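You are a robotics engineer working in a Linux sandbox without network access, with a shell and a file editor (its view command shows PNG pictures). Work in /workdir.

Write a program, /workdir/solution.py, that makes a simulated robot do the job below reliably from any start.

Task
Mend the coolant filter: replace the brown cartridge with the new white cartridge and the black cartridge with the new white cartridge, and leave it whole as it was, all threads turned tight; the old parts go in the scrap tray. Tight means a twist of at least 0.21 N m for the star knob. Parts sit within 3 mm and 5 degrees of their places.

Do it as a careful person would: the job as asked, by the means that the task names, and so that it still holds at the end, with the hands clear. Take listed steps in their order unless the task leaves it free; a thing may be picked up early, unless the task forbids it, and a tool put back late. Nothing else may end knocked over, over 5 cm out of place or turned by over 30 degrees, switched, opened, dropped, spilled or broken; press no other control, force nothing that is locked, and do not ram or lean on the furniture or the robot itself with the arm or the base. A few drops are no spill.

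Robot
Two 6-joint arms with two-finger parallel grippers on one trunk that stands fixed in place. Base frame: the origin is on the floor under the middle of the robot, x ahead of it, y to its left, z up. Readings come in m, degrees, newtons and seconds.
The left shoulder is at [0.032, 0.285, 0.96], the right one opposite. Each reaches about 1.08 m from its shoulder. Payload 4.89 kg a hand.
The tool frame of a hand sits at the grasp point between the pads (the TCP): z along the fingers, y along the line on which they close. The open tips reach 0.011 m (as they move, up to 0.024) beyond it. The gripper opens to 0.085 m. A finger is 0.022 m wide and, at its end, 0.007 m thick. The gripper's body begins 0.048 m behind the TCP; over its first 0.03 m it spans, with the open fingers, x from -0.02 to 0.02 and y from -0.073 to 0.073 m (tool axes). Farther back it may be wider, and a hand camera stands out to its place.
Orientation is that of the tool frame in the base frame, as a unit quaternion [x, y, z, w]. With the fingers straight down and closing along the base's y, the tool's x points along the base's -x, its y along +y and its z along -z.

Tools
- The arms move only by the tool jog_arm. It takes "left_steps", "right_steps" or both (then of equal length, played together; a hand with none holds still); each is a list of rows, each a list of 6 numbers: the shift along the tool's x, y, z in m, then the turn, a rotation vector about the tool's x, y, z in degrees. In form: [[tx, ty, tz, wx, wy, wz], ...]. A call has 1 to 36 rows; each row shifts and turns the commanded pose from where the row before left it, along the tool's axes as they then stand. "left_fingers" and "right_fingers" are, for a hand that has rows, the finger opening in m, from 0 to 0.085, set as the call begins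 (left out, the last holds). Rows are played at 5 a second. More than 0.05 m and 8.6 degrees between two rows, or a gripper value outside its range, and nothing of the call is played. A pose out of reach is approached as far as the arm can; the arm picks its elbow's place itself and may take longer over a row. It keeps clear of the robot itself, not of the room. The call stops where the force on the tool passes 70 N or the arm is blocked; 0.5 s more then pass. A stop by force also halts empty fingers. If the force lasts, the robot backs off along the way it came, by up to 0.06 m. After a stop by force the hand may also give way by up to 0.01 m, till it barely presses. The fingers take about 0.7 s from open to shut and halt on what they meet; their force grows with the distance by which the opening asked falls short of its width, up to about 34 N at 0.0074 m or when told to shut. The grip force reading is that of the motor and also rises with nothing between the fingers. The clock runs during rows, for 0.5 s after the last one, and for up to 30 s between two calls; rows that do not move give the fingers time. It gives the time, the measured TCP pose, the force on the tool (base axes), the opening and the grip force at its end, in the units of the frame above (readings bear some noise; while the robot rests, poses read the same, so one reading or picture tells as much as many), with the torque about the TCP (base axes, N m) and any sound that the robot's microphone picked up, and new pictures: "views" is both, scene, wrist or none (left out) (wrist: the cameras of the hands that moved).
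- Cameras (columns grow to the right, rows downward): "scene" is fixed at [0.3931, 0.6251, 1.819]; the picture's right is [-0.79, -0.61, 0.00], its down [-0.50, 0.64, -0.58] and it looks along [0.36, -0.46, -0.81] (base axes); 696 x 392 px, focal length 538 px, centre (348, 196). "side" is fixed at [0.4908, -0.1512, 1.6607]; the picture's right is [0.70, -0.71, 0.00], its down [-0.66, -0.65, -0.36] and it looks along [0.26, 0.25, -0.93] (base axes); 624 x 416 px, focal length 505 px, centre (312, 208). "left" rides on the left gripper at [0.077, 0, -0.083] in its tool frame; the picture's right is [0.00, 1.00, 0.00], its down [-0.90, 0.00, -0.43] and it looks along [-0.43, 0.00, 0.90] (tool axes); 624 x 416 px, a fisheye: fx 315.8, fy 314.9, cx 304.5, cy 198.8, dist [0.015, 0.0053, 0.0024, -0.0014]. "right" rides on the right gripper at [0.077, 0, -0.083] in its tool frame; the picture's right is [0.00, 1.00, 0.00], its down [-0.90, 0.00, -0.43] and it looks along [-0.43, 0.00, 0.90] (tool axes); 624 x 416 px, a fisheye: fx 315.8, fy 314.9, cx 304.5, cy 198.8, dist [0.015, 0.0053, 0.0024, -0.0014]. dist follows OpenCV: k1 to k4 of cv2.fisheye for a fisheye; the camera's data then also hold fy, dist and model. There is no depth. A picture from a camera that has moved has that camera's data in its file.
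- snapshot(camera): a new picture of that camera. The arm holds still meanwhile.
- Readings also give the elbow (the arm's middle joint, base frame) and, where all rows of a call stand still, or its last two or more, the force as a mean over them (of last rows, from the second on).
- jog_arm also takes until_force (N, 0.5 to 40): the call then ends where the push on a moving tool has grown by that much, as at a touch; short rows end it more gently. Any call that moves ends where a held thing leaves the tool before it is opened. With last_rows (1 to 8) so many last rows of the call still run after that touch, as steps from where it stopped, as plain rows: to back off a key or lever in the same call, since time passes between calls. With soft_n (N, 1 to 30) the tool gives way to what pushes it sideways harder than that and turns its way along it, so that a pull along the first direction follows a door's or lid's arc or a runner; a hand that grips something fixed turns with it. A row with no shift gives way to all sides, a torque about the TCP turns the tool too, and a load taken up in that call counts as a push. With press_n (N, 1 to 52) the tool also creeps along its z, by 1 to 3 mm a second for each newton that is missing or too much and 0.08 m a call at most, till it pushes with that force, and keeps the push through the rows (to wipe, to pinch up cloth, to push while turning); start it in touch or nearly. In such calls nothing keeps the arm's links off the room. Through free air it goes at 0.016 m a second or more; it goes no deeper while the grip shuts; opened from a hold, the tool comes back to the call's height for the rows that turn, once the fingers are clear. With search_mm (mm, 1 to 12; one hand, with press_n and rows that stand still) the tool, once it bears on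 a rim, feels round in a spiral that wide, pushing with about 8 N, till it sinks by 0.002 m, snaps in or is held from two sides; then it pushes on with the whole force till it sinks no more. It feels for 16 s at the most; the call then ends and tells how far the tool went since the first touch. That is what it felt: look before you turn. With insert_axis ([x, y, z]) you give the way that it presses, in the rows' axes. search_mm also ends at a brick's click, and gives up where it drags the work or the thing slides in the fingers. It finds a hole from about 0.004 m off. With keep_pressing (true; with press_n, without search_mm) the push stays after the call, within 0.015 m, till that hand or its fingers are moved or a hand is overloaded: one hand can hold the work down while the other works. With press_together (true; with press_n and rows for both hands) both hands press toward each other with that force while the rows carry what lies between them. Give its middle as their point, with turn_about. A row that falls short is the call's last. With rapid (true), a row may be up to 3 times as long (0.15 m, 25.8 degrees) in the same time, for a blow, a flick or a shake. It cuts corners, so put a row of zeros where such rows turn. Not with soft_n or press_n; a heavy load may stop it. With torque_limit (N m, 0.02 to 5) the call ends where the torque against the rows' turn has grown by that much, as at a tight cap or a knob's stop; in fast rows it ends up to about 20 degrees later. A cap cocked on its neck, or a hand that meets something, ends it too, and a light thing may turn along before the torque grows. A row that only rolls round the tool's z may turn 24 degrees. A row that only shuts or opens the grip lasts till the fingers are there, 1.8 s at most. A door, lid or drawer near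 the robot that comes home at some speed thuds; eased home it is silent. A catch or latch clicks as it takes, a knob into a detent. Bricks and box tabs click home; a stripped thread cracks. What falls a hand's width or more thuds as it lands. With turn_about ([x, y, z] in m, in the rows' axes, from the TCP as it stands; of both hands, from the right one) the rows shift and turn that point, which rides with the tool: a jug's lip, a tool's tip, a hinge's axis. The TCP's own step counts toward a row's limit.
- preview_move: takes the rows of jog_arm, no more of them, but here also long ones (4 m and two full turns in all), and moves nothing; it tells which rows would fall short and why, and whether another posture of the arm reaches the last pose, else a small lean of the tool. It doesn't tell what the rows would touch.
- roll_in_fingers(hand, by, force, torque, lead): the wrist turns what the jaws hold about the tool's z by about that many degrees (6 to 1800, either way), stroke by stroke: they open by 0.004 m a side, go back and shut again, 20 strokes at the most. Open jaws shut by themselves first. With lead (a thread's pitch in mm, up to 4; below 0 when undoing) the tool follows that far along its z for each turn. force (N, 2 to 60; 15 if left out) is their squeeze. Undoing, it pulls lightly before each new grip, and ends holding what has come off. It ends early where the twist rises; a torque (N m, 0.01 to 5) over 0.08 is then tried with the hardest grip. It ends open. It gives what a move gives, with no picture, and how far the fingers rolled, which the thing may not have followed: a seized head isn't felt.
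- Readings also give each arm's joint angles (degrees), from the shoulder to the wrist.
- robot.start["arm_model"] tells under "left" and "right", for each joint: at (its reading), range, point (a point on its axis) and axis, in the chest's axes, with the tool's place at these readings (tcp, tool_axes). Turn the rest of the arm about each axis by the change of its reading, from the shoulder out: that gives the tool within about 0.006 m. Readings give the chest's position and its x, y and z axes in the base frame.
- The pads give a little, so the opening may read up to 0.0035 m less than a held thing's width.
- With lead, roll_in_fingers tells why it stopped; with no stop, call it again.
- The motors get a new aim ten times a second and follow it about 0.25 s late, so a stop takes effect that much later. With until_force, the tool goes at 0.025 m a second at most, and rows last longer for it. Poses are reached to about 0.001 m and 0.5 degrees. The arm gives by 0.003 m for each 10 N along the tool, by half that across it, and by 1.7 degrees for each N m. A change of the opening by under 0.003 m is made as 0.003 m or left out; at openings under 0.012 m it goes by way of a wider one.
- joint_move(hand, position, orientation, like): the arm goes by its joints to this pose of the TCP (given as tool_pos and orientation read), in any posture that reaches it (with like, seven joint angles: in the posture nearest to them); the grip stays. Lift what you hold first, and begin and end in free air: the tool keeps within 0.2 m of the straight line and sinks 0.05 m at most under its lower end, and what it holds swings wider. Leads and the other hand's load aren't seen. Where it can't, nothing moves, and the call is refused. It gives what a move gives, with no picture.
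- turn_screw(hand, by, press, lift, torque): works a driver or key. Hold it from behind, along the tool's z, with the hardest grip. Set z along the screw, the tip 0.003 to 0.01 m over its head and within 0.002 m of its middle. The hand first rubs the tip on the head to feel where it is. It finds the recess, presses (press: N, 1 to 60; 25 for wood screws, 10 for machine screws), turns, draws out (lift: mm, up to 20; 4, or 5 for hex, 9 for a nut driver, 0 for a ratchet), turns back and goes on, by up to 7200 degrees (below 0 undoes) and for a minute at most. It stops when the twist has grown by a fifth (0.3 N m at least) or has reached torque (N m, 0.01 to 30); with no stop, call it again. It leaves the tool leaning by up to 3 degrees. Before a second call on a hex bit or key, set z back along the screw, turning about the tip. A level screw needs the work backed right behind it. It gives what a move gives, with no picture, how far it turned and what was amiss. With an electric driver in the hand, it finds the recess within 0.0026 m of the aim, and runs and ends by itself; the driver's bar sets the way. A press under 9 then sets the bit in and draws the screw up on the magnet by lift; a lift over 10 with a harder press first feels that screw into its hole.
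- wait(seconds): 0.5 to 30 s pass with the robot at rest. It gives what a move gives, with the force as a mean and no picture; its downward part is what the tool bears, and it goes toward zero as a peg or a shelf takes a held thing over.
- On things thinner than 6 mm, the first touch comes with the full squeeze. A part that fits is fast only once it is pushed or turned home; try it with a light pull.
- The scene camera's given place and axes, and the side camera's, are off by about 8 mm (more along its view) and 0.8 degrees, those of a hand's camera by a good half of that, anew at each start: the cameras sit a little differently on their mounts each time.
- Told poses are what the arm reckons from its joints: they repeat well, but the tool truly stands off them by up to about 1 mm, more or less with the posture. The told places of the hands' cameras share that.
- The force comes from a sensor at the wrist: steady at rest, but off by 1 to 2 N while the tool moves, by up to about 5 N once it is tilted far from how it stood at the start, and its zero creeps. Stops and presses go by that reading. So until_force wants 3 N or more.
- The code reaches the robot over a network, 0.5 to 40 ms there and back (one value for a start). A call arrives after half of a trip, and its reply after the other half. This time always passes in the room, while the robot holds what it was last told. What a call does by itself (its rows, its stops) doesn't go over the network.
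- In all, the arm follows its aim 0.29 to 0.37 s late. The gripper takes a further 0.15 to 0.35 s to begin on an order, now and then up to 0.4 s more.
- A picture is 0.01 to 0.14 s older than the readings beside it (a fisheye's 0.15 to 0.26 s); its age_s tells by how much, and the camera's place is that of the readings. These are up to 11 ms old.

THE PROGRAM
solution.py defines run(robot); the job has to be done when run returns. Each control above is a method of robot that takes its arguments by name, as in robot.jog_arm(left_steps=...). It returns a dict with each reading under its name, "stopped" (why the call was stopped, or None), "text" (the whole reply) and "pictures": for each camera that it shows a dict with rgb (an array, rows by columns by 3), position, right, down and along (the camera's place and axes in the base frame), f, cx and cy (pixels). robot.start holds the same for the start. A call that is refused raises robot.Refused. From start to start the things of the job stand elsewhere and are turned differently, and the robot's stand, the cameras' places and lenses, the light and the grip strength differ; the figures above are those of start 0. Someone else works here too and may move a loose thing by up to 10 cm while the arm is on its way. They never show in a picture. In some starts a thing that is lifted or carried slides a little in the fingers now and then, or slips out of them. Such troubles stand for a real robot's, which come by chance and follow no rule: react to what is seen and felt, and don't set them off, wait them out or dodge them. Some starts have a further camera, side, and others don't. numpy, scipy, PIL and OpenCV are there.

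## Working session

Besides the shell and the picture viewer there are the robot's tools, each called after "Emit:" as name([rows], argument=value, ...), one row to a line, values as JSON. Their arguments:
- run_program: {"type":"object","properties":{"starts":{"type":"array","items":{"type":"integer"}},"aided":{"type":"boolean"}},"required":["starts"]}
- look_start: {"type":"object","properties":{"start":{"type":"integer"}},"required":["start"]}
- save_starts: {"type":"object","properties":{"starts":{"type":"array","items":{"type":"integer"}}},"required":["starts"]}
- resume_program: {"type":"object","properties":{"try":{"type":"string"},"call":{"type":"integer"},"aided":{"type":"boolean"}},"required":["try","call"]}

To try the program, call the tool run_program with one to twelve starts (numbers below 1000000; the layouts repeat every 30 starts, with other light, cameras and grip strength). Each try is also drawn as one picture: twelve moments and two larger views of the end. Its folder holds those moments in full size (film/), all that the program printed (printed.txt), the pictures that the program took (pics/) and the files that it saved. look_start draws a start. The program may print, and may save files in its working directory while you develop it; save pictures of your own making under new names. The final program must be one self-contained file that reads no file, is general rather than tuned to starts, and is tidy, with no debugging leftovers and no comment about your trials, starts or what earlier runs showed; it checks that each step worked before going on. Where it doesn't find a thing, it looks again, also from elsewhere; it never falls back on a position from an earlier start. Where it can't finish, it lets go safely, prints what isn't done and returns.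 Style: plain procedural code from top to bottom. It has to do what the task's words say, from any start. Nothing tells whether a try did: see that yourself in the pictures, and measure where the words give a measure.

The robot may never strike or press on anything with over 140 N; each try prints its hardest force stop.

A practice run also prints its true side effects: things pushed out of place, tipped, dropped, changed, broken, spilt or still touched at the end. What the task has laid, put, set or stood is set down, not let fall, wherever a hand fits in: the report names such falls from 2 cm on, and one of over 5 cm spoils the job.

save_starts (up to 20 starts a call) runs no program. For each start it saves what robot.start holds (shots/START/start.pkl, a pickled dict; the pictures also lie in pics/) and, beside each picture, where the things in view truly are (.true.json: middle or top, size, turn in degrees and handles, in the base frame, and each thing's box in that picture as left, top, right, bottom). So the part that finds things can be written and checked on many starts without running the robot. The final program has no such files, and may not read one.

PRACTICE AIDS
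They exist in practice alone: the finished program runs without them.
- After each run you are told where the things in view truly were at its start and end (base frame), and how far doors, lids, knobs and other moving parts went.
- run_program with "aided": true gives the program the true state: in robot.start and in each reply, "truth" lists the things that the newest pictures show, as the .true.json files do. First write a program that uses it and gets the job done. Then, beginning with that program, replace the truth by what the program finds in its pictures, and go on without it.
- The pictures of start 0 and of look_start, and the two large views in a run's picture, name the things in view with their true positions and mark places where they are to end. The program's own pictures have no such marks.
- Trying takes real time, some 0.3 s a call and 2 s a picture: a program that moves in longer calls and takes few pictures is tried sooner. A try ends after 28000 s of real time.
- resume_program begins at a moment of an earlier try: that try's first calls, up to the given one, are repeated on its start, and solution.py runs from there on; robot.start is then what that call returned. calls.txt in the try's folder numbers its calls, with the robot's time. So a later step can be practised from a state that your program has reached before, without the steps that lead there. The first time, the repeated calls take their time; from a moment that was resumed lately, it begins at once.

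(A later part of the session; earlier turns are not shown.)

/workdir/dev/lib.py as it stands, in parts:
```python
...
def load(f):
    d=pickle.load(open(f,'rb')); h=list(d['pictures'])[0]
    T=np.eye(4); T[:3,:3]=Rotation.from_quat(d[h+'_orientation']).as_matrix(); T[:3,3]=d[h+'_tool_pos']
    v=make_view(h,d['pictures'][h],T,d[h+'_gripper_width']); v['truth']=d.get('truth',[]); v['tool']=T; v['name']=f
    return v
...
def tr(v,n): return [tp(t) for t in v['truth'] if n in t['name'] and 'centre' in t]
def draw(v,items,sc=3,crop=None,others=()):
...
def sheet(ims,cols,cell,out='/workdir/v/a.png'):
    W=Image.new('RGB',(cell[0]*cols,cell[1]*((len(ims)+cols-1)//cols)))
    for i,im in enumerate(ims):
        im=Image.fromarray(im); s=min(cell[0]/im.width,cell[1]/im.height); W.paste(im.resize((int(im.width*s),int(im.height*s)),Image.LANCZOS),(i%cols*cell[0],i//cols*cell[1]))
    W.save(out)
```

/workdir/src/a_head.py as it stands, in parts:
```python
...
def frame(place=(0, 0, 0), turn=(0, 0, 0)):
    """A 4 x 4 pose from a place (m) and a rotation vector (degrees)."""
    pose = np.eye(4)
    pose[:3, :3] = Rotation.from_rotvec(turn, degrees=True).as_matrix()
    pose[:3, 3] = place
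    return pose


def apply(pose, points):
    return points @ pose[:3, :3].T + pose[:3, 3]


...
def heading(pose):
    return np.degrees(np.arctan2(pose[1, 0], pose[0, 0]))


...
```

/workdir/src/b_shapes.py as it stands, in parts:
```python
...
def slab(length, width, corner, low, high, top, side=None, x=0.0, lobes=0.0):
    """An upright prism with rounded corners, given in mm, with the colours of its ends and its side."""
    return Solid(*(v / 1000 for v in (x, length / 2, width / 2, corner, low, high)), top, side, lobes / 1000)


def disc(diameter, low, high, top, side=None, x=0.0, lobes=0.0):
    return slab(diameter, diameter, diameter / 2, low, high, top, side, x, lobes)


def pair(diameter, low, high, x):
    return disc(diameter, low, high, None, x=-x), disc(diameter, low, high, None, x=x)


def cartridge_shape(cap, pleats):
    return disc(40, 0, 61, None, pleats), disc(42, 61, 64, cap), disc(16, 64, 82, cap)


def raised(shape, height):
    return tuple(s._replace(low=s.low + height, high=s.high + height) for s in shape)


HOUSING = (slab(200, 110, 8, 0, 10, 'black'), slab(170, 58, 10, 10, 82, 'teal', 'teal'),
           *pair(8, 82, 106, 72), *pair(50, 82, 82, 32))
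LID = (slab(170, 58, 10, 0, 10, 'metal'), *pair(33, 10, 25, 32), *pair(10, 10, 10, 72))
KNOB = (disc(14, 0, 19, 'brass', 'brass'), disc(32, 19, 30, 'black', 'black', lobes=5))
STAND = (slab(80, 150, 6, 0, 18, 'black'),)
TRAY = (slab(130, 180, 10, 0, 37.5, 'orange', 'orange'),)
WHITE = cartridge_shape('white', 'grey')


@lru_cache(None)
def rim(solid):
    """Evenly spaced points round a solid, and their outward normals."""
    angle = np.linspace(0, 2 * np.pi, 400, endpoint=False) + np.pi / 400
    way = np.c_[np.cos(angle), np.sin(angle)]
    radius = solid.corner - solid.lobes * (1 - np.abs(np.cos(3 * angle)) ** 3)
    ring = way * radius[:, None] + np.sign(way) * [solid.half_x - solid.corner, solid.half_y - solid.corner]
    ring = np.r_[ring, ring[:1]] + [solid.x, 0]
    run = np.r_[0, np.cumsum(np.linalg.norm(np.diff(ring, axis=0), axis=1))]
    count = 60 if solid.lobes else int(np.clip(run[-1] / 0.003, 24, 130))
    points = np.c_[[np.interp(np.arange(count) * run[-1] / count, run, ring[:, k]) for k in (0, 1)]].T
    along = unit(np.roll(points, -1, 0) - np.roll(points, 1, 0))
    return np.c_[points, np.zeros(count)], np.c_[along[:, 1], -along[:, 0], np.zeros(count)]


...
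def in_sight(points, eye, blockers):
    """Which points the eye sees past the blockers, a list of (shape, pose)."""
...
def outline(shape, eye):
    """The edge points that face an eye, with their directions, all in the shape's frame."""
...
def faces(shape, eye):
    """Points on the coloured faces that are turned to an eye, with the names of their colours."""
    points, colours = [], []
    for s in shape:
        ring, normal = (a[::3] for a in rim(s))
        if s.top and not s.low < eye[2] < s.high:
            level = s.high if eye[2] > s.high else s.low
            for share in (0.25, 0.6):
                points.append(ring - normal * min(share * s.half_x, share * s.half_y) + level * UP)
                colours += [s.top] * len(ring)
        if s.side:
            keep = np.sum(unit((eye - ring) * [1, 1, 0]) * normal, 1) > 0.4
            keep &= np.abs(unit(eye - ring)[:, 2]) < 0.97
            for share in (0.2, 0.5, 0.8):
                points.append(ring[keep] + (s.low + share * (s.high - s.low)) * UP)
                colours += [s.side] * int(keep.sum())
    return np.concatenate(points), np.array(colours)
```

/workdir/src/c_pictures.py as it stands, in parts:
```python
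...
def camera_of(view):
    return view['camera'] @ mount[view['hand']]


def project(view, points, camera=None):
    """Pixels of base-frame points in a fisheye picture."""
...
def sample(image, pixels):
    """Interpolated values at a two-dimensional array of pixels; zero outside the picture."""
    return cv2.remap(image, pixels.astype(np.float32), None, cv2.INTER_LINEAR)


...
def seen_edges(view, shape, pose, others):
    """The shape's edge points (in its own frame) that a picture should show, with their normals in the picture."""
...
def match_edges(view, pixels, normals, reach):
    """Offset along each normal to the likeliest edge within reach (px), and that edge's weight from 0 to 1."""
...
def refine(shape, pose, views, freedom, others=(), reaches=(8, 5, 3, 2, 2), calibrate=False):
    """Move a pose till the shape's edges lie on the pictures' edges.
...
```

```bash
cd /workdir && python3 - <<'E'
import re
s=open('src/b_shapes.py').read()
a=s.index("def cartridge_shape"); b=s.index("@lru_cache(None)\ndef rim")
s=s[:a]+'''def cartridge_shape(cap, pleats):
    return disc(40.7, 0, 61, None, pleats), disc(42, 61, 64, cap), disc(15.7, 64, 82, cap)


def raised(shape, height):
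    return tuple(s._replace(low=s.low + height, high=s.high + height) for s in shape)


HOUSING = (slab(200.3, 110.2, 8, 0, 10, 'black'), slab(170, 58, 10, 10, 82, 'teal', 'teal'),
           *pair(8, 82, 106, 72), *pair(50, 82, 82, 32))
LID = (slab(170, 58, 10, 0, 10, 'metal'), *pair(34, 10, 23.3, 32), *pair(30, 26, 26, 32), *pair(10, 10, 10, 72))
KNOB = (disc(16, 0, 18.5, 'brass', 'brass'), disc(32, 18.5, 30.3, 'black', 'black', lobes=3.4))
STAND = (slab(80, 149.5, 6, 0, 17.5, 'black'),)
TRAY = (slab(129.5, 179.5, 12.5, 0, 36.5, 'orange', 'orange'),)
WHITE = cartridge_shape('white', 'grey')
BROWN = cartridge_shape('brown', 'umber')
BLACK = cartridge_shape('black', 'black')


'''+s[b:]
s=s.replace("(1 - np.abs(np.cos(3 * angle)) ** 3)","np.sin(3 * angle) ** 2")
open('src/b_shapes.py','w').write(s)
E
python3 - <<'E'
import pickle,glob
for f in sorted(glob.glob('/workdir/runs/00[4678]_start0/*.pkl')):
    d=pickle.load(open(f,'rb')); print(f[14:17],f.split('/')[-1][:-4],list(d['pictures'])[0][0],end=' | ')
d=pickle.load(open('/workdir/runs/007_start0/old1e.pkl','rb')); print([(t['name'],t.get('centre')) for t in d['truth']])
E
cat > dev/t3.py <<'E'
exec(open('/workdir/dev/lib.py').read())
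CL=HOUSING[:2]+raised(LID,0.082)
from collections import defaultdict
C=defaultdict(list)
def coll(tag,v,s,p,others):
    eye=camera_of(v)[:3,3]; P,c=faces(s,apply(np.linalg.inv(p),eye)); W=apply(p,P); px=project(v,W)
    k=in_sight(W,eye,[(s,p)]+others)&(sample(v['clear'],px[None])[0]>0.9)
    col=sample(v['colour'],px[None])[0]
    for n,x in zip(c[k],col[k]): C[tag+' '+n].append(x)
ims=[]
for s in (3,5,25,26,28):
  for h in 'lr':
    vs=[load(f'runs/012_start{s}/{n}.pkl') for n in (f'c{h}0',f'c{h}1',f'c{h}2',f'k{h}',f's{h}')+(('w0','w1') if h=='l' else ('t0','f0'))]
    H=tr(vs[0],'housing')[0]; ks=[(KNOB,k) for k in tr(vs[0],'knob')]; mount[vs[0]['hand']]=np.eye(4)
    P=refine(CL,H,vs[:5],[.02,.02,0,0,0,10],ks,(16,12,8,5,3,2,2),True)
    K=[refine(KNOB,k[1],vs[:4],[.01,.01,0.002,0,0,10],[(CL,P)]) for k in ks]
    print(s,h,[apply(np.linalg.inv(P),k[:3,3])*1000 for k in K],[round(heading(k)-heading(P),1) for k in K])
    for v in vs[:5]:
        coll('H',v,CL,P,ks)
        for k in K: coll('K',v,KNOB,k,[(CL,P)])
    if h=='l':
        S=refine(STAND,tr(vs[5],'stand')[0],vs[5:],[.01,.01,0,0,0,10],[(WHITE,w) for w in tr(vs[5],'white')])
        Ws=[refine(WHITE,w,vs[5:],[.01,.01,0.002,0,0,0],[(STAND,S)]) for w in tr(vs[5],'white')]
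        print('   ',[apply(np.linalg.inv(S),k[:3,3])*1000 for k in Ws])
        for v in vs[4:]:
            coll('S',v,STAND,S,[(WHITE,w) for w in Ws])
            for i,w in enumerate(Ws): coll('W',v,WHITE,w,[(STAND,S),(WHITE,Ws[1-i])])
        if s in(3,25): ims+=[draw(vs[0],[(KNOB,K[0])],8,12),draw(vs[0],[(KNOB,K[1])],8,12,[(CL,P)]),draw(vs[6],[(WHITE,w) for w in Ws],5,12,[(STAND,S)])]
    else:
        T=refine(TRAY,tr(vs[5],'tray')[0],vs[5:],[.01,.01,0,0,0,10])
        for v in vs[4:]: coll('T',v,TRAY,T,[])
mount['right']=mount['left']=np.eye(4)
vs=[load(f'runs/004_start0/a{i}.pkl') for i in range(6)]+[load(f'runs/004_start0/b{i}.pkl') for i in range(3)]
for h in ('left','right'):
    u=[v for v in vs if v['hand']==h]; H=tr(u[0],'housing')[0]; P=refine(CL,H,u,[.02,.02,0,0,0,10],[(KNOB,k) for k in tr(u[0],'knob')],(16,12,8,5,3,2,2),True); print(h,len(u),mount[h][:3,3]*1000)
pickle.dump(dict(mount),open('dev/mount0.pkl','wb'))
for n in ('006_start0/open0','006_start0/open1','007_start0/old0a','007_start0/old1e','007_start0/empty','007_start0/new1f'):
    v=load(f'runs/{n}.pkl'); H=refine(HOUSING,tr(v,'housing')[0],[v],[.01,.01,0,0,0,5]); print(n,(H-P)[:3,3]*1000,heading(H)-heading(P))
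    for nm,s in (('brown',BROWN),('black',BLACK)):
        for p in tr(v,nm): coll(nm,v,s,p,[(HOUSING,H)])
    if 'open0' in n or 'empty' in n: ims.append(draw(v,[(HOUSING,H)],4,10))
for k,c in C.items():
    c=np.array(c); L=c.mean(1); f=np.c_[np.log(L+0.05),(c[:,0]-c[:,1])/(L+0.15),(c[:,1]-c[:,2])/(L+0.15)]
    print(k,len(c),*np.percentile(f,[8,50,92],axis=0).T.round(2))
sheet(ims[:6],3,(400,400),'v/a.png'); sheet(ims[6:],2,(950,560),'v/b.png')
E
python3 dev/t3.py
```

```text
004 a0 l | 004 a1 l | 004 a2 l | 004 a3 l | 004 a4 l | 004 a5 l | 004 b0 l | 004 b1 l | 004 b2 l | 006 kleft l | 006 kright r | 006 lid0 r | 006 lid1 r | 006 lid2 r | 006 lid3 r | 006 lid4 r | 006 lid5 r | 006 open0 r | 006 open1 r | 007 empty r | 007 lid4 r | 007 new0a l | 007 new0b l | 007 new0c l | 007 new0d l | 007 new0e l | 007 new0f l | 007 new1a l | 007 new1b l | 007 new1c l | 007 new1d l | 007 new1e l | 007 new1f l | 007 old0a r | 007 old0b r | 007 old0c r | 007 old0d r | 007 old0e r | 007 old1a r | 007 old1b r | 007 old1c r | 007 old1d r | 007 old1e r | 008 lid0 r | 008 lid1 r | 008 lid2 r | 008 lid3 r | 008 lid4 r | 008 lid5 r | 008 lid6 r | 008 lid7 r | 008 lid8 r | 008 lid9 r | 008 new0 l | 008 new1 l | 008 new2 l | 008 new3 l | 008 new4 l | 008 new5 l | 008 new6 l | 008 new7 l | 008 new8 l | 008 new9 l | 008 old0_0 r | 008 old0_1 r | 008 old0_2 r | 008 old0_3 r | 008 old0_4 r | 008 old0_5 r | 008 old0_6 r | 008 old0_7 r | [('filter housing', [0.799, 0.016, 0.793]), ('white cartridge', [0.743, 0.261, 0.788]), ('white cartridge', [0.808, 0.221, 0.788]), ('filter lid', [0.685, 0.005, 0.753]), ('star knob', [0.66, 0.15, 0.755]), ('star knob', [0.62, -0.12, 0.755]), ('brown cartridge', [0.731, -0.211, 0.787]), ('black cartridge', [0.813, -0.013, 0.799]), ('scrap tray', None), ('scrap tray',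 [0.758, -0.207, 0.759]), ('blue hose plug', [0.628, 0.51, 0.747]), ('yellow hose plug', [0.656, 0.51, 0.747]), ('blue hose plug', [0.684, 0.51, 0.747]), ('yellow hose plug', [0.712, 0.51, 0.747]), ('cartridge stand', [0.776, 0.241, 0.749]), ('blue hose plug', [0.74, 0.51, 0.747])]
3 l [array([-72.07 ,  -0.145,  91.109]), array([72.078, -0.063, 90.991])] [np.float64(-0.4), np.float64(0.8)]
    [array([ -0.042, -38.8  ,   7.368]), array([ 0.19 , 37.305,  7.019])]
3 r [array([-72.009,  -0.052,  91.126]), array([72.278,  0.072, 90.707])] [np.float64(-0.1), np.float64(0.1)]
5 l [array([-71.847,  -0.124,  91.372]), array([72.084, -0.191, 91.396])] [np.float64(-0.1), np.float64(-0.2)]
    [array([  0.503, -37.603,   7.143]), array([ 0.578, 36.82 ,  8.001])]
5 r [array([-72.201,  -0.165,  91.82 ]), array([72.115, -0.109, 90.854])] [np.float64(0.5), np.float64(0.2)]
25 l [array([-71.938,   0.198,  91.376]), array([71.917, -0.163, 90.808])] [np.float64(-0.1), np.float64(0.6)]
    [array([  0.002, -38.502,   7.067]), array([ 0.069, 36.929,  6.961])]
25 r [array([-71.953,   0.075,  91.156]), array([72.011, -0.094, 91.146])] [np.float64(-0.1), np.float64(0.0)]
26 l [array([-72.013,   0.082,  90.772]), array([71.782, -0.2  , 91.721])] [np.float64(-0.0), np.float64(0.6)]
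    [array([  0.116, -38.703,   7.283]), array([ 0.201, 36.656,  7.156])]
26 r [array([-72.111,   0.031,  91.187]), array([72.037, -0.106, 91.311])] [np.float64(-0.1), np.float64(-0.0)]
28 l [array([-72.02 ,   0.213,  91.406]), array([72.077, -0.192, 91.693])] [np.float64(-0.3), np.float64(-0.4)]
    [array([  0.187, -38.423,   7.337]), array([ 0.152, 37.521,  6.813])]
28 r [array([-71.922,   0.104,  91.672]), array([72.003, -0.262, 91.312])] [np.float64(-0.3), np.float64(-0.6)]
left 9 [-1.029 -0.842 -1.386]Traceback (most recent call last):
  File "/workdir/dev/t3.py", line 35, in <module>
    u=[v for v in vs if v['hand']==h]; H=tr(u[0],'housing')[0]; P=refine(CL,H,u,[.02,.02,0,0,0,10],[(KNOB,k) for k in tr(u[0],'knob')],(16,12,8,5,3,2,2),True); print(h,len(u),mount[h][:3,3]*1000)
                                            ~^^^
IndexError: list index out of range
```

View /workdir/v/a.png

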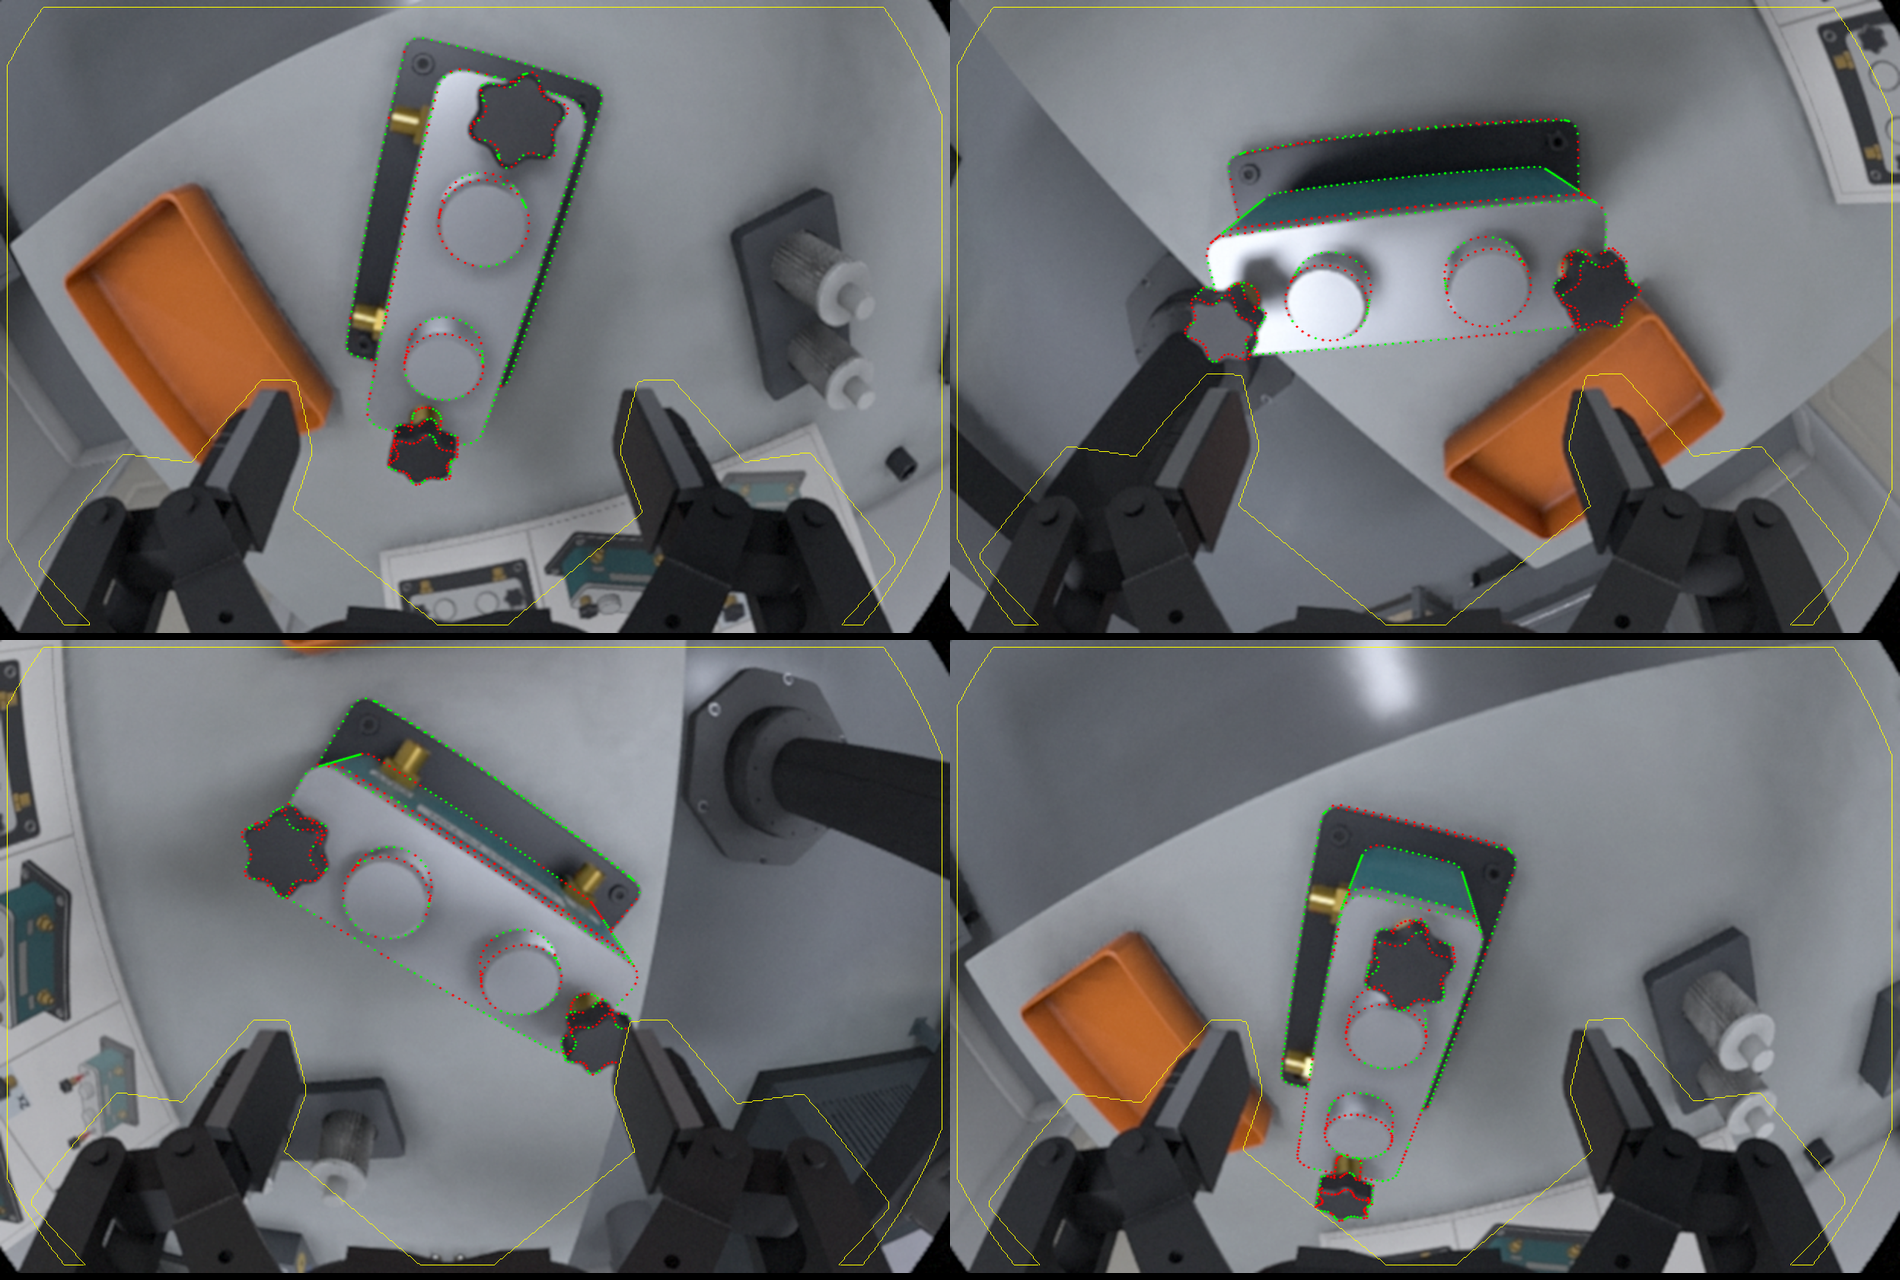

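View /workdir/v/b.png

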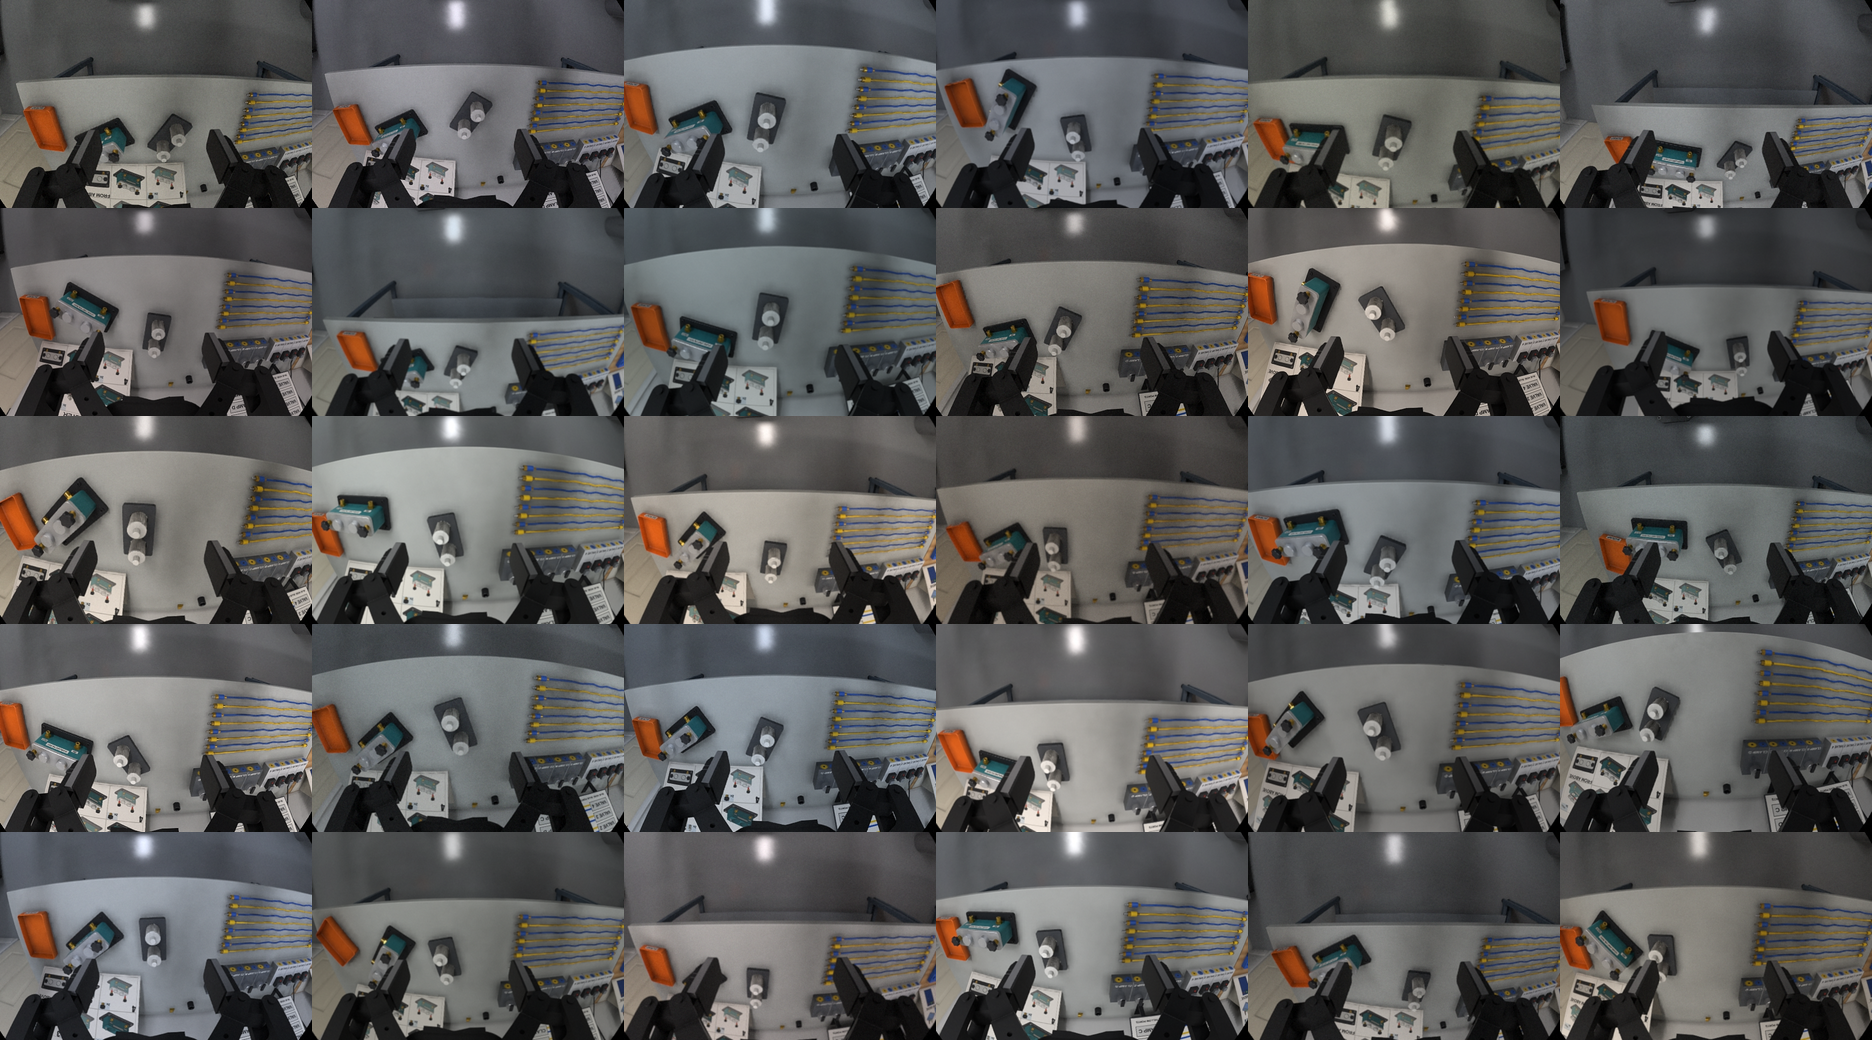

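```bash
cd /workdir && sed -i "s/KNOB = (disc(16, 0, 18.5, 'brass', 'brass'), disc(32, 18.5, 30.3,/KNOB = (disc(16, 0, 18, 'brass', 'brass'), disc(32, 18, 29.6,/" src/b_shapes.py && python3 - <<'E'
s=open('/workdir/dev/t3.py').read()
s=s.replace("for h in ('left','right'):\n    u=","for h in ('left',):\n    u=")
s=s.replace("pickle.dump(dict(mount)","u=[load(f'runs/{n}.pkl') for n in ('006_start0/open0','006_start0/open1','006_start0/lid4','007_start0/old0a','007_start0/old1e','007_start0/empty')]; P=refine(HOUSING,H,u,[.02,.02,0,0,0,10],[],(16,12,8,5,3,2,2),True); print(mount['right'][:3,3]*1000,(P-H)[:3,3]*1000)\npickle.dump(dict(mount)")
s=s.replace("    print(s,h,[apply","    0 and print(s,h,[apply").replace("        print('   ',[apply","        0 and print('   ',[apply")
s=s.replace("sheet(ims[:6],3,(400,400),'v/a.png'); sheet(ims[6:],2,(950,560),'v/b.png')","sheet(ims[:3]+ims[7:],2,(760,480),'v/a.png')")
open('/workdir/dev/t3.py','w').write(s)
E
python3 dev/t3.py
```

```text
left 9 [-1.006 -0.841 -1.385]
[-2.35   3.156 -8.96 ] [-0.491 -0.259  0.   ]
006_start0/open0 [0.011 0.133 0.   ] -0.019897223983790013
006_start0/open1 [ 0.523 -0.45   0.   ] -0.844775667991776
007_start0/old0a [0.133 0.49  0.   ] -0.0843585739237156
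007_start0/old1e [-0.348  0.123  0.   ] -0.13017935921281065
007_start0/empty [-0.595 -0.83   0.   ] 0.024271447099025067
007_start0/new1f [-0.226  0.262  0.   ] -0.11489394035046985
H black 1246 [-1.82 -1.28 -0.5 ] [-0.08 -0.01  0.19] [-0.07 -0.04  0.44]
H metal 2857 [-0.56 -0.04  0.29] [-0.01  0.    0.02] [-0.04 -0.02  0.01]
K black 5052 [-1.4  -1.   -0.58] [-0.01  0.    0.03] [-0.05 -0.03  0.  ]
K brass 392 [-1.24 -0.81 -0.28] [0.02 0.17 0.23] [-0.    0.33  0.51]
H teal 666 [-1.03 -0.68 -0.1 ] [-0.57 -0.4  -0.  ] [-0.1  -0.06  0.08]
S black 818 [-1.1  -0.85 -0.64] [-0.03 -0.01  0.01] [-0.06 -0.04 -0.01]
W grey 334 [-0.88 -0.54 -0.24] [0.01 0.02 0.03] [-0.    0.01  0.02]
W white 1174 [-0.07  0.18  0.35] [0.01 0.01 0.02] [-0.    0.01  0.01]
T orange 1424 [-0.86 -0.45 -0.17] [0.23 0.82 0.94] [0.07 0.38 0.46]
brown brown 155 [-1.06 -0.63 -0.49] [0.23 0.3  0.32] [0.19 0.25 0.29]
black black 225 [-1.57 -1.12 -0.84] [-0.03  0.02  0.04] [-0.02  0.01  0.02]
brown umber 14 [-2.21 -2.08 -1.93] [0.33 0.4  0.47] [0.07 0.12 0.22]
```

View /workdir/v/a.png

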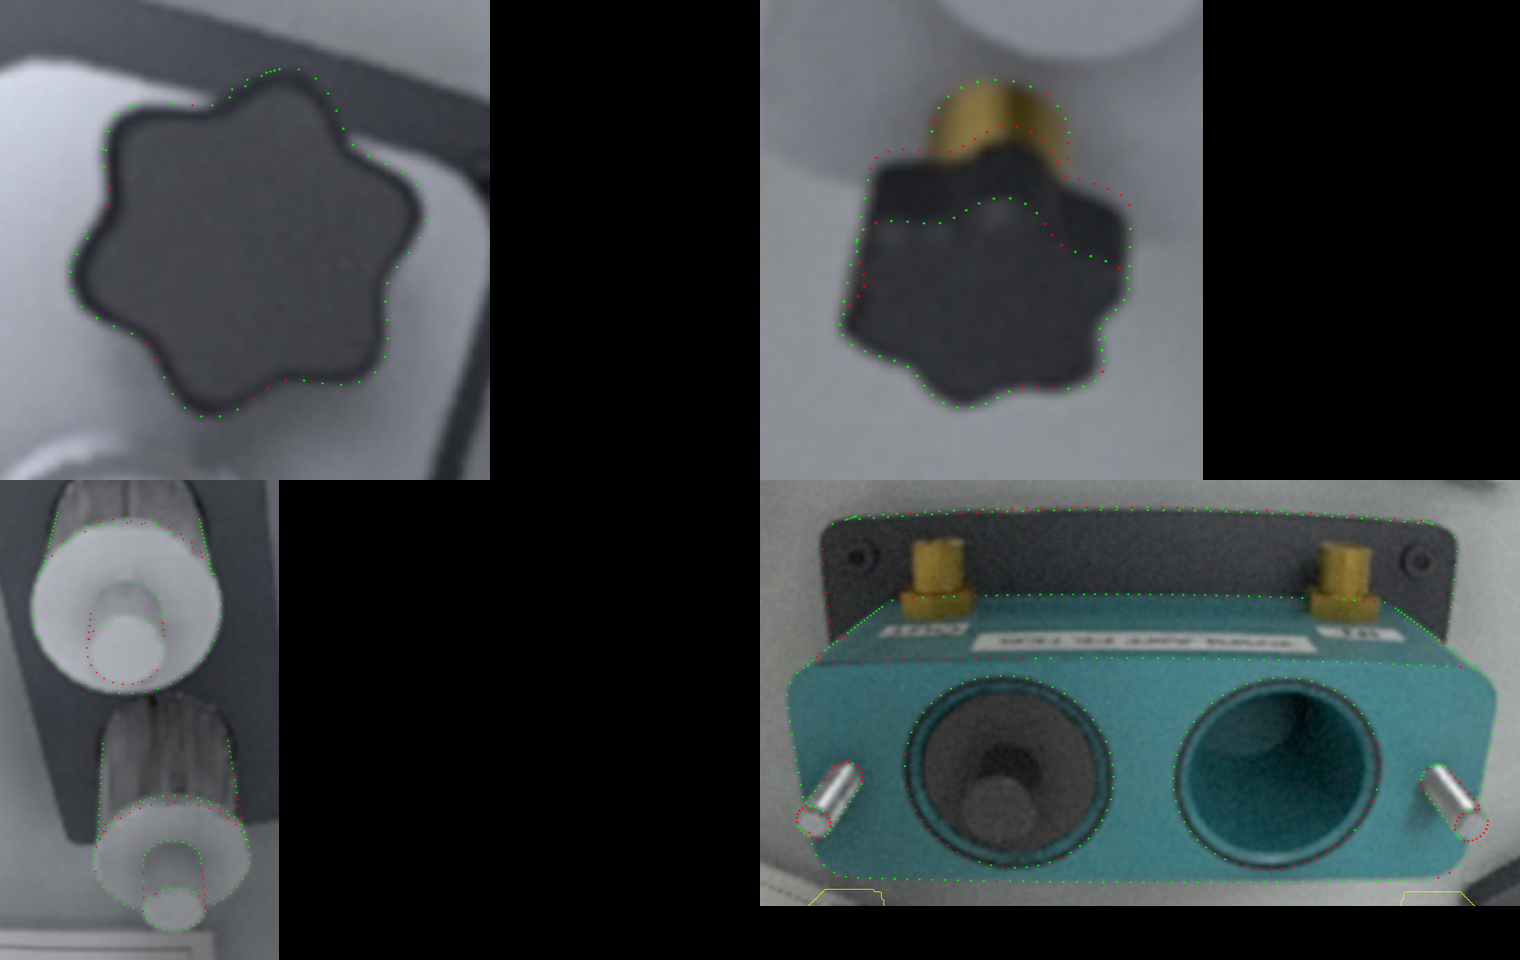

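```bash
cd /workdir && sed -i "s/KNOB = (disc(16, 0, 18, 'brass', 'brass'), disc(32, 18, 29.6, 'black', 'black', lobes=3.4))/KNOB = (disc(16, 0, 19.8, 'brass', 'brass'), disc(32, 19.8, 29.6, 'black', 'black', lobes=3.6))/" src/b_shapes.py && cat > src/d_search.py <<'E'
# ---------------------------------------------------------------- searching for a shape

# Ranges of log brightness, red minus green and green minus blue, all relative to the table top.
COLOURS = {'black': ((-4.0, -0.55), (-0.08, 0.08), (-0.10, 0.06)), 'metal': ((-0.5, 1.0), (-0.05, 0.05), (-0.07, 0.03)),
           'brass': ((-1.5, 0.4), (0.08, 0.32), (0.18, 0.70)), 'teal': ((-1.7, 0.1), (-0.90, -0.25), (-0.20, 0.05)),
           'grey': ((-1.1, -0.15), (-0.03, 0.07), (-0.04, 0.06)), 'white': ((-0.1, 1.0), (-0.03, 0.06), (-0.03, 0.05)),
           'orange': ((-1.3, 0.3), (0.55, 1.30), (0.18, 0.60)), 'brown': ((-1.3, -0.2), (0.17, 0.45), (0.12, 0.38)),
           'umber': ((-2.8, -0.8), (0.10, 0.58), (0.04, 0.32))}
EDGE_SAMPLES, FACE_SAMPLES = 48, 24


def colour_match(colour, name):
    """From 0 to 1, how well colours fit the named one."""
    light = colour.mean(-1)
    traits = np.log(light + 0.05), *np.moveaxis(-np.diff(colour) / (light[..., None] + 0.15), -1, 0)
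    miss = sum((np.maximum(np.maximum(low - trait, trait - high), 0) / slack) ** 2
               for trait, (low, high), slack in zip(traits, COLOURS[name], (0.2, 0.05, 0.05)))
    return np.exp(-miss)


def evidence(view):
    """A stack of maps: nearness to an edge for eight directions, then the match to each colour."""
    if 'evidence' not in view:
        gx, gy = view['slope']
        double = cv2.GaussianBlur(np.dstack([(gx * gx - gy * gy).sum(2), 2 * (gx * gy).sum(2)]), (0, 0), 1.2)
        size = np.linalg.norm(double, axis=2)
        strength = np.clip(np.sqrt(size) - 0.006, 0, None)
        strength = strength / (strength + 0.02) * view['clear']
        maps = []
        for angle in np.arange(8) * np.pi / 4:
            aligned = np.clip(double @ np.float32([np.cos(angle), np.sin(angle)]) / (size + 1e-9), 0, None) ** 2
            near = cv2.GaussianBlur(cv2.dilate(strength * aligned, np.ones((3, 3))), (0, 0), 1.5)
            maps.append(near - 0.7 * cv2.GaussianBlur(near, (0, 0), 9))
        maps += [colour_match(view['colour'], name) - 0.5 for name in COLOURS]
        view['evidence'] = (np.array(maps) * view['clear']).astype(np.float16)
    return view['evidence']


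def middle_of(shape):
    return UP * max(s.high for s in shape) / 2


@lru_cache(None)
def aspects(shape):
    """For directions all round the shape, samples of its visible edges and faces as seen from there."""
    height = np.linspace(1, -1, 200)
    turn = np.arange(200) * 2.39996
    directions = np.c_[np.sqrt(1 - height ** 2) * np.cos(turn), np.sqrt(1 - height ** 2) * np.sin(turn), height]
    shuffle, rows = np.random.default_rng(0), []
    for eye in middle_of(shape) + 0.25 * directions:
        row = []
        for (points, data), count in (outline(shape, eye), EDGE_SAMPLES), (faces(shape, eye), FACE_SAMPLES):
            seen = np.flatnonzero(in_sight(points, eye, [(shape, np.eye(4))]))
            pick = shuffle.permutation(seen[np.linspace(0, len(seen) - 1, count).astype(int)])
            row += [points[pick].astype(np.float32), data[pick]]
        rows.append(row)
    edges, ways, spots, names = (np.array(column) for column in zip(*rows))
    return directions, edges, (edges + 0.002 * ways).astype(np.float32), spots, 8 + np.vectorize([*COLOURS].index)(names)


def rough_score(shape, poses, views, share):
    """How well each of many poses explains the pictures, judged by a share of the shape's samples."""
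    directions, edges, ahead, spots, layers = aspects(shape)
    n, m = int(EDGE_SAMPLES * share), int(FACE_SAMPLES * share)
    table = np.concatenate([edges[:, :n], ahead[:, :n], spots[:, :m]], axis=1)
    total, count = np.zeros(len(poses)), np.full(len(poses), 0.5 * (n + m))
    for view in views:
        maps = evidence(view)
        for first in range(0, len(poses), 4000):
            part = slice(first, first + 4000)
            turns, places = poses[part, :3, :3].astype(np.float32), poses[part, None, :3, 3].astype(np.float32)
            aspect = np.argmax((((camera_of(view)[:3, 3] - places) @ turns)[:, 0] - middle_of(shape)) @ directions.T, 1)
            pixels = project(view, table[aspect] @ turns.transpose(0, 2, 1) + places)
            along = pixels[:, n:2 * n] - pixels[:, :n]
            bins = np.rint(np.arctan2(-along[..., 0], along[..., 1]) * 8 / np.pi).astype(int) % 8
            at = np.clip(np.c_['1', pixels[:, :n], pixels[:, 2 * n:]] + 0.5, 0, np.array(maps.shape[:0:-1]) - 1).astype(int)
            values = maps[np.c_[bins, layers[aspect, :m]], at[..., 1], at[..., 0]].astype(np.float32)
            total[part] += values[:, :n].sum(1) + 0.8 * values[:, n:].sum(1)
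            count[part] += view['clear'][at[..., 1], at[..., 0]].sum(1)
    return total / count


def quality(shape, pose, views, others=()):
    """From 0 to 1: the share of the shape's edges that the pictures show, times that of its colours."""
    edges, colours = [np.zeros(10)], [np.zeros(4)]
    for view in views:
        points, normals = seen_edges(view, shape, pose, others)
        if len(points):
            offset, weight = match_edges(view, project(view, apply(pose, points)), normals, 3)
            edges.append(np.minimum(2 * weight, 1) * np.exp(-(offset / 1.2) ** 2))
        eye = camera_of(view)[:3, 3]
        points, names = faces(shape, apply(np.linalg.inv(pose), eye))
        pixels = project(view, apply(pose, points))[None]
        seen = in_sight(apply(pose, points), eye, [(shape, pose), *others]) & (sample(view['clear'], pixels)[0] > 0.9)
        colours += [colour_match(sample(view['colour'], pixels)[0, seen & (names == name)], name) for name in set(names)]
    return np.concatenate(edges).mean() * np.concatenate(colours).mean()


def best_distinct(poses, scores, count, gap):
    """Indices of the best poses that differ from each other in place or in the way up."""
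    order, chosen = np.argsort(-scores), []
    while len(order) and len(chosen) < count:
        chosen.append(order[0])
        change = poses[order] - poses[order[0]]
        order = order[np.linalg.norm(change[:, :3, 3], axis=1) / gap + np.linalg.norm(change[:, :3, 2], axis=1) > 1]
    return chosen


def search(shape, poses, views, freedom, others=()):
    """The best fits of a shape that start from the given poses, as a list of (quality, pose), best first."""
    for share in (0.25, 1.0):
        scores = rough_score(shape, poses, views, share)
        keep = np.argsort(-scores)[:max(500, len(poses) // 30)]
        poses, scores = poses[keep], scores[keep]
    chance, seeds, marks = np.random.default_rng(0), [], []
    for pose in poses[best_distinct(poses, scores, 24, 0.012)]:
        for scale in (1.0, 0.7, 0.5, 0.3):
            changes = chance.normal(size=(120, 6)) * freedom * scale * (np.arange(120) > 0)[:, None]
            trials = np.tile(pose, (120, 1, 1))
            trials[:, :3, :3] = Rotation.from_rotvec(changes[:, 3:], degrees=True).as_matrix() @ pose[:3, :3]
            trials[:, :3, 3] += changes[:, :3] + (pose[:3, :3] - trials[:, :3, :3]) @ middle_of(shape)
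            scores = rough_score(shape, trials, views, 1.0)
            pose = trials[np.argmax(scores)]
        seeds.append(pose), marks.append(scores.max())
    seeds = np.array(seeds)
    fits = [refine(shape, pose, views, freedom, others, (5, 3, 2)) for pose in seeds[best_distinct(seeds, np.array(marks), 6, 0.008)]]
    return sorted(((quality(shape, pose, views, others), pose) for pose in fits), key=lambda fit: -fit[0])


def spread_over(stances, middle, radius, spacing):
    """Every stance (a pose at the origin of the table) at every grid point within a radius of the middle."""
    steps = np.arange(-(radius // spacing), radius // spacing + 1) * spacing
    grid = np.stack(np.meshgrid(steps, steps), -1).reshape(-1, 2)
    grid = grid[np.linalg.norm(grid, axis=1) <= radius] + middle[:2]
    poses = np.tile(np.float32(stances), (len(grid), 1, 1, 1))
    poses[..., :2, 3] += grid[:, None]
    return poses.reshape(-1, 4, 4)


E
cat > dev/t4.py <<'E'
exec(open('/workdir/dev/lib.py').read())
CL=HOUSING[:2]+raised(LID,0.082)
def up(h,period,step): return [frame((0,0,TABLE+h),(0,0,a)) for a in np.arange(0,period,step)]
def rep(tag,fits,truths,t,per):
    out=''
    for q,p in fits[:4]:
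        e=min([np.linalg.norm((p-T)[:3,3])*1000 for T in truths] or [-1]); out+=f' {q:.2f}/{e:.0f}'
    print(tag,out,f'{time.time()-t:.1f}s',end=' |')
for s in (3,5,25,26,28):
    vs=[load(f'runs/012_start{s}/{n}.pkl') for n in ('sl','sr')]; al=load(f'runs/012_start{s}/cl0.pkl'); al['truth']=al['truth']+vs[0]['truth']+vs[1]['truth']
    for v in vs:
        t=time.time(); f=search(CL,spread_over(up(0,180,10),np.array([0.78,0]),0.3,0.008),[v],[.005,.005,0.003,0,0,5]); rep('H',f,tr(al,'housing'),t,180)
    t=time.time(); f=search(TRAY,spread_over(up(0,180,10),np.array([0.78,-0.2]),0.3,0.008),vs[1:],[.005,.005,0.003,0,0,5]); rep('T',f,tr(al,'tray'),t,180)
    print()
    t=time.time(); f=search(STAND,spread_over(up(0,180,10),np.array([0.78,0.2]),0.3,0.008),vs[:1],[.005,.005,0.003,0,0,5]); rep('   S',f,tr(al,'stand'),t,180)
    t=time.time(); f=search(WHITE,spread_over(up(0.007,1,10),np.array([0.78,0.2]),0.3,0.003),vs[:1],[.003,.003,0.003,0,0,0]); rep('W',f,tr(al,'white'),t,180)
    t=time.time(); f=search(KNOB,spread_over(up(0.092,60,15),np.array([0.78,0.0]),0.3,0.003),[al],[.003,.003,0.003,0,0,10]); rep('K',f,tr(al,'knob'),t,180)
    print()
E
python3 dev/t4.py
```

```text
H  0.55/5 0.55/7 0.25/62 0.22/57 2.9s |H  0.42/4 0.24/37 0.23/38 0.23/297 1.4s |T  0.75/12 0.58/6 0.55/14 0.53/16 0.9s |Traceback (most recent call last):
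  File "/workdir/dev/t4.py", line 15, in <module>
    t=time.time(); f=search(STAND,spread_over(up(0,180,10),np.array([0.78,0.2]),0.3,0.008),vs[:1],[.005,.005,0.003,0,0,5]); rep('   S',f,tr(al,'stand'),t,180)
                     ~~~~~~^^^^^^^^^^^^^^^^^^^^^^^^^^^^^^^^^^^^^^^^^^^^^^^^^^^^^^^^^^^^^^^^^^^^^^^^^^^^^^^^^^^^^^^^^^^^^^^
  File "/workdir/src/d_search.py", line 112, in search
    scores = rough_score(shape, poses, views, share)
  File "/workdir/src/d_search.py", line 63, in rough_score
    directions, edges, ahead, spots, layers = aspects(shape)
                                              ~~~~~~~^^^^^^^
  File "/workdir/src/d_search.py", line 52, in aspects
    for (points, data), count in (outline(shape, eye), EDGE_SAMPLES), (faces(shape, eye), FACE_SAMPLES):
                                                                       ~~~~~^^^^^^^^^^^^
  File "/workdir/src/b_shapes.py", line 107, in faces
    return np.concatenate(points), np.array(colours)
           ~~~~~~~~~~~~~~^^^^^^^^
ValueError: need at least one array to concatenate
```

```bash
cd /workdir && python3 - <<'E'
s=open('src/b_shapes.py').read()
s=s.replace("if s.top and not s.low < eye[2] < s.high:\n            level = s.high if eye[2] > s.high else s.low","if s.top:\n            level = s.high if eye[2] > (s.low + s.high) / 2 else s.low")
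s=s.replace("disc(40.7, 0, 61, None, pleats)","disc(40.7, 0, 61, cap, pleats)")
open('src/b_shapes.py','w').write(s)
s=open('src/d_search.py').read()
s=s.replace("            seen = np.flatnonzero(in_sight(points, eye, [(shape, np.eye(4))]))\n","            seen = in_sight(points, eye, [(shape, np.eye(4))])\n            seen = np.flatnonzero(seen | ~seen.any())\n")
open('src/d_search.py','w').write(s)
E
python3 dev/t4.py
```

```text
H  0.55/5 0.55/7 0.25/62 0.22/57 3.2s |H  0.42/4 0.24/37 0.23/38 0.23/297 1.1s |T  0.75/12 0.58/6 0.55/14 0.53/16 0.9s |
   S  0.64/6 0.60/299 0.57/298 0.55/308 0.8s |W  0.67/4 0.66/6 0.65/5 0.64/4 0.8s |K  0.68/5 0.67/6 0.26/135 0.24/121 1.0s |
H  0.45/7 0.26/13 0.21/47 0.19/38 0.9s |H  0.29/25 0.27/11 0.26/9 0.17/330 1.2s |T  0.69/14 0.68/14 0.43/40 0.39/32 0.7s |
   S  0.50/8 0.48/9 0.33/264 0.32/274 0.7s |W  0.68/8 0.66/11 0.65/9 0.65/18 0.4s |K  0.65/4 0.64/5 0.29/59 0.25/74 1.1s |
H  0.52/10 0.26/72 0.25/9 0.20/247 1.2s |H  0.44/6 0.24/304 0.23/314 0.20/46 1.1s |T  0.73/11 0.57/7 0.44/15 0.35/5 0.7s |
   S  0.58/269 0.52/8 0.26/284 0.24/297 0.7s |W  0.71/13 0.67/5 0.24/195 0.24/216 0.4s |K  0.67/10 0.53/6 0.25/64 0.23/71 1.1s |
H  0.50/5 0.49/5 0.47/6 0.25/364 1.0s |H  0.42/9 0.27/25 0.26/266 0.24/273 1.1s |T  0.68/12 0.65/11 0.53/23 0.51/25 0.4s |
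   S  0.55/6 0.36/397 0.34/385 0.34/374 0.6s |W  0.63/8 0.58/4 0.56/7 0.52/17 0.3s |K  0.59/8 0.53/3 0.29/86 0.24/79 0.8s |
H  0.48/8 0.48/6 0.33/17 0.20/35 0.9s |H  0.50/9 0.47/6 0.26/37 0.21/38 1.1s |T  0.69/15 0.65/13 0.26/21 0.23/23 0.5s |
   S  0.49/8 0.47/8 0.23/323 0.22/332 0.6s |W  0.64/6 0.63/9 0.61/7 0.61/15 0.3s |K  0.60/4 0.56/3 0.24/134 0.23/154 1.0s |
```

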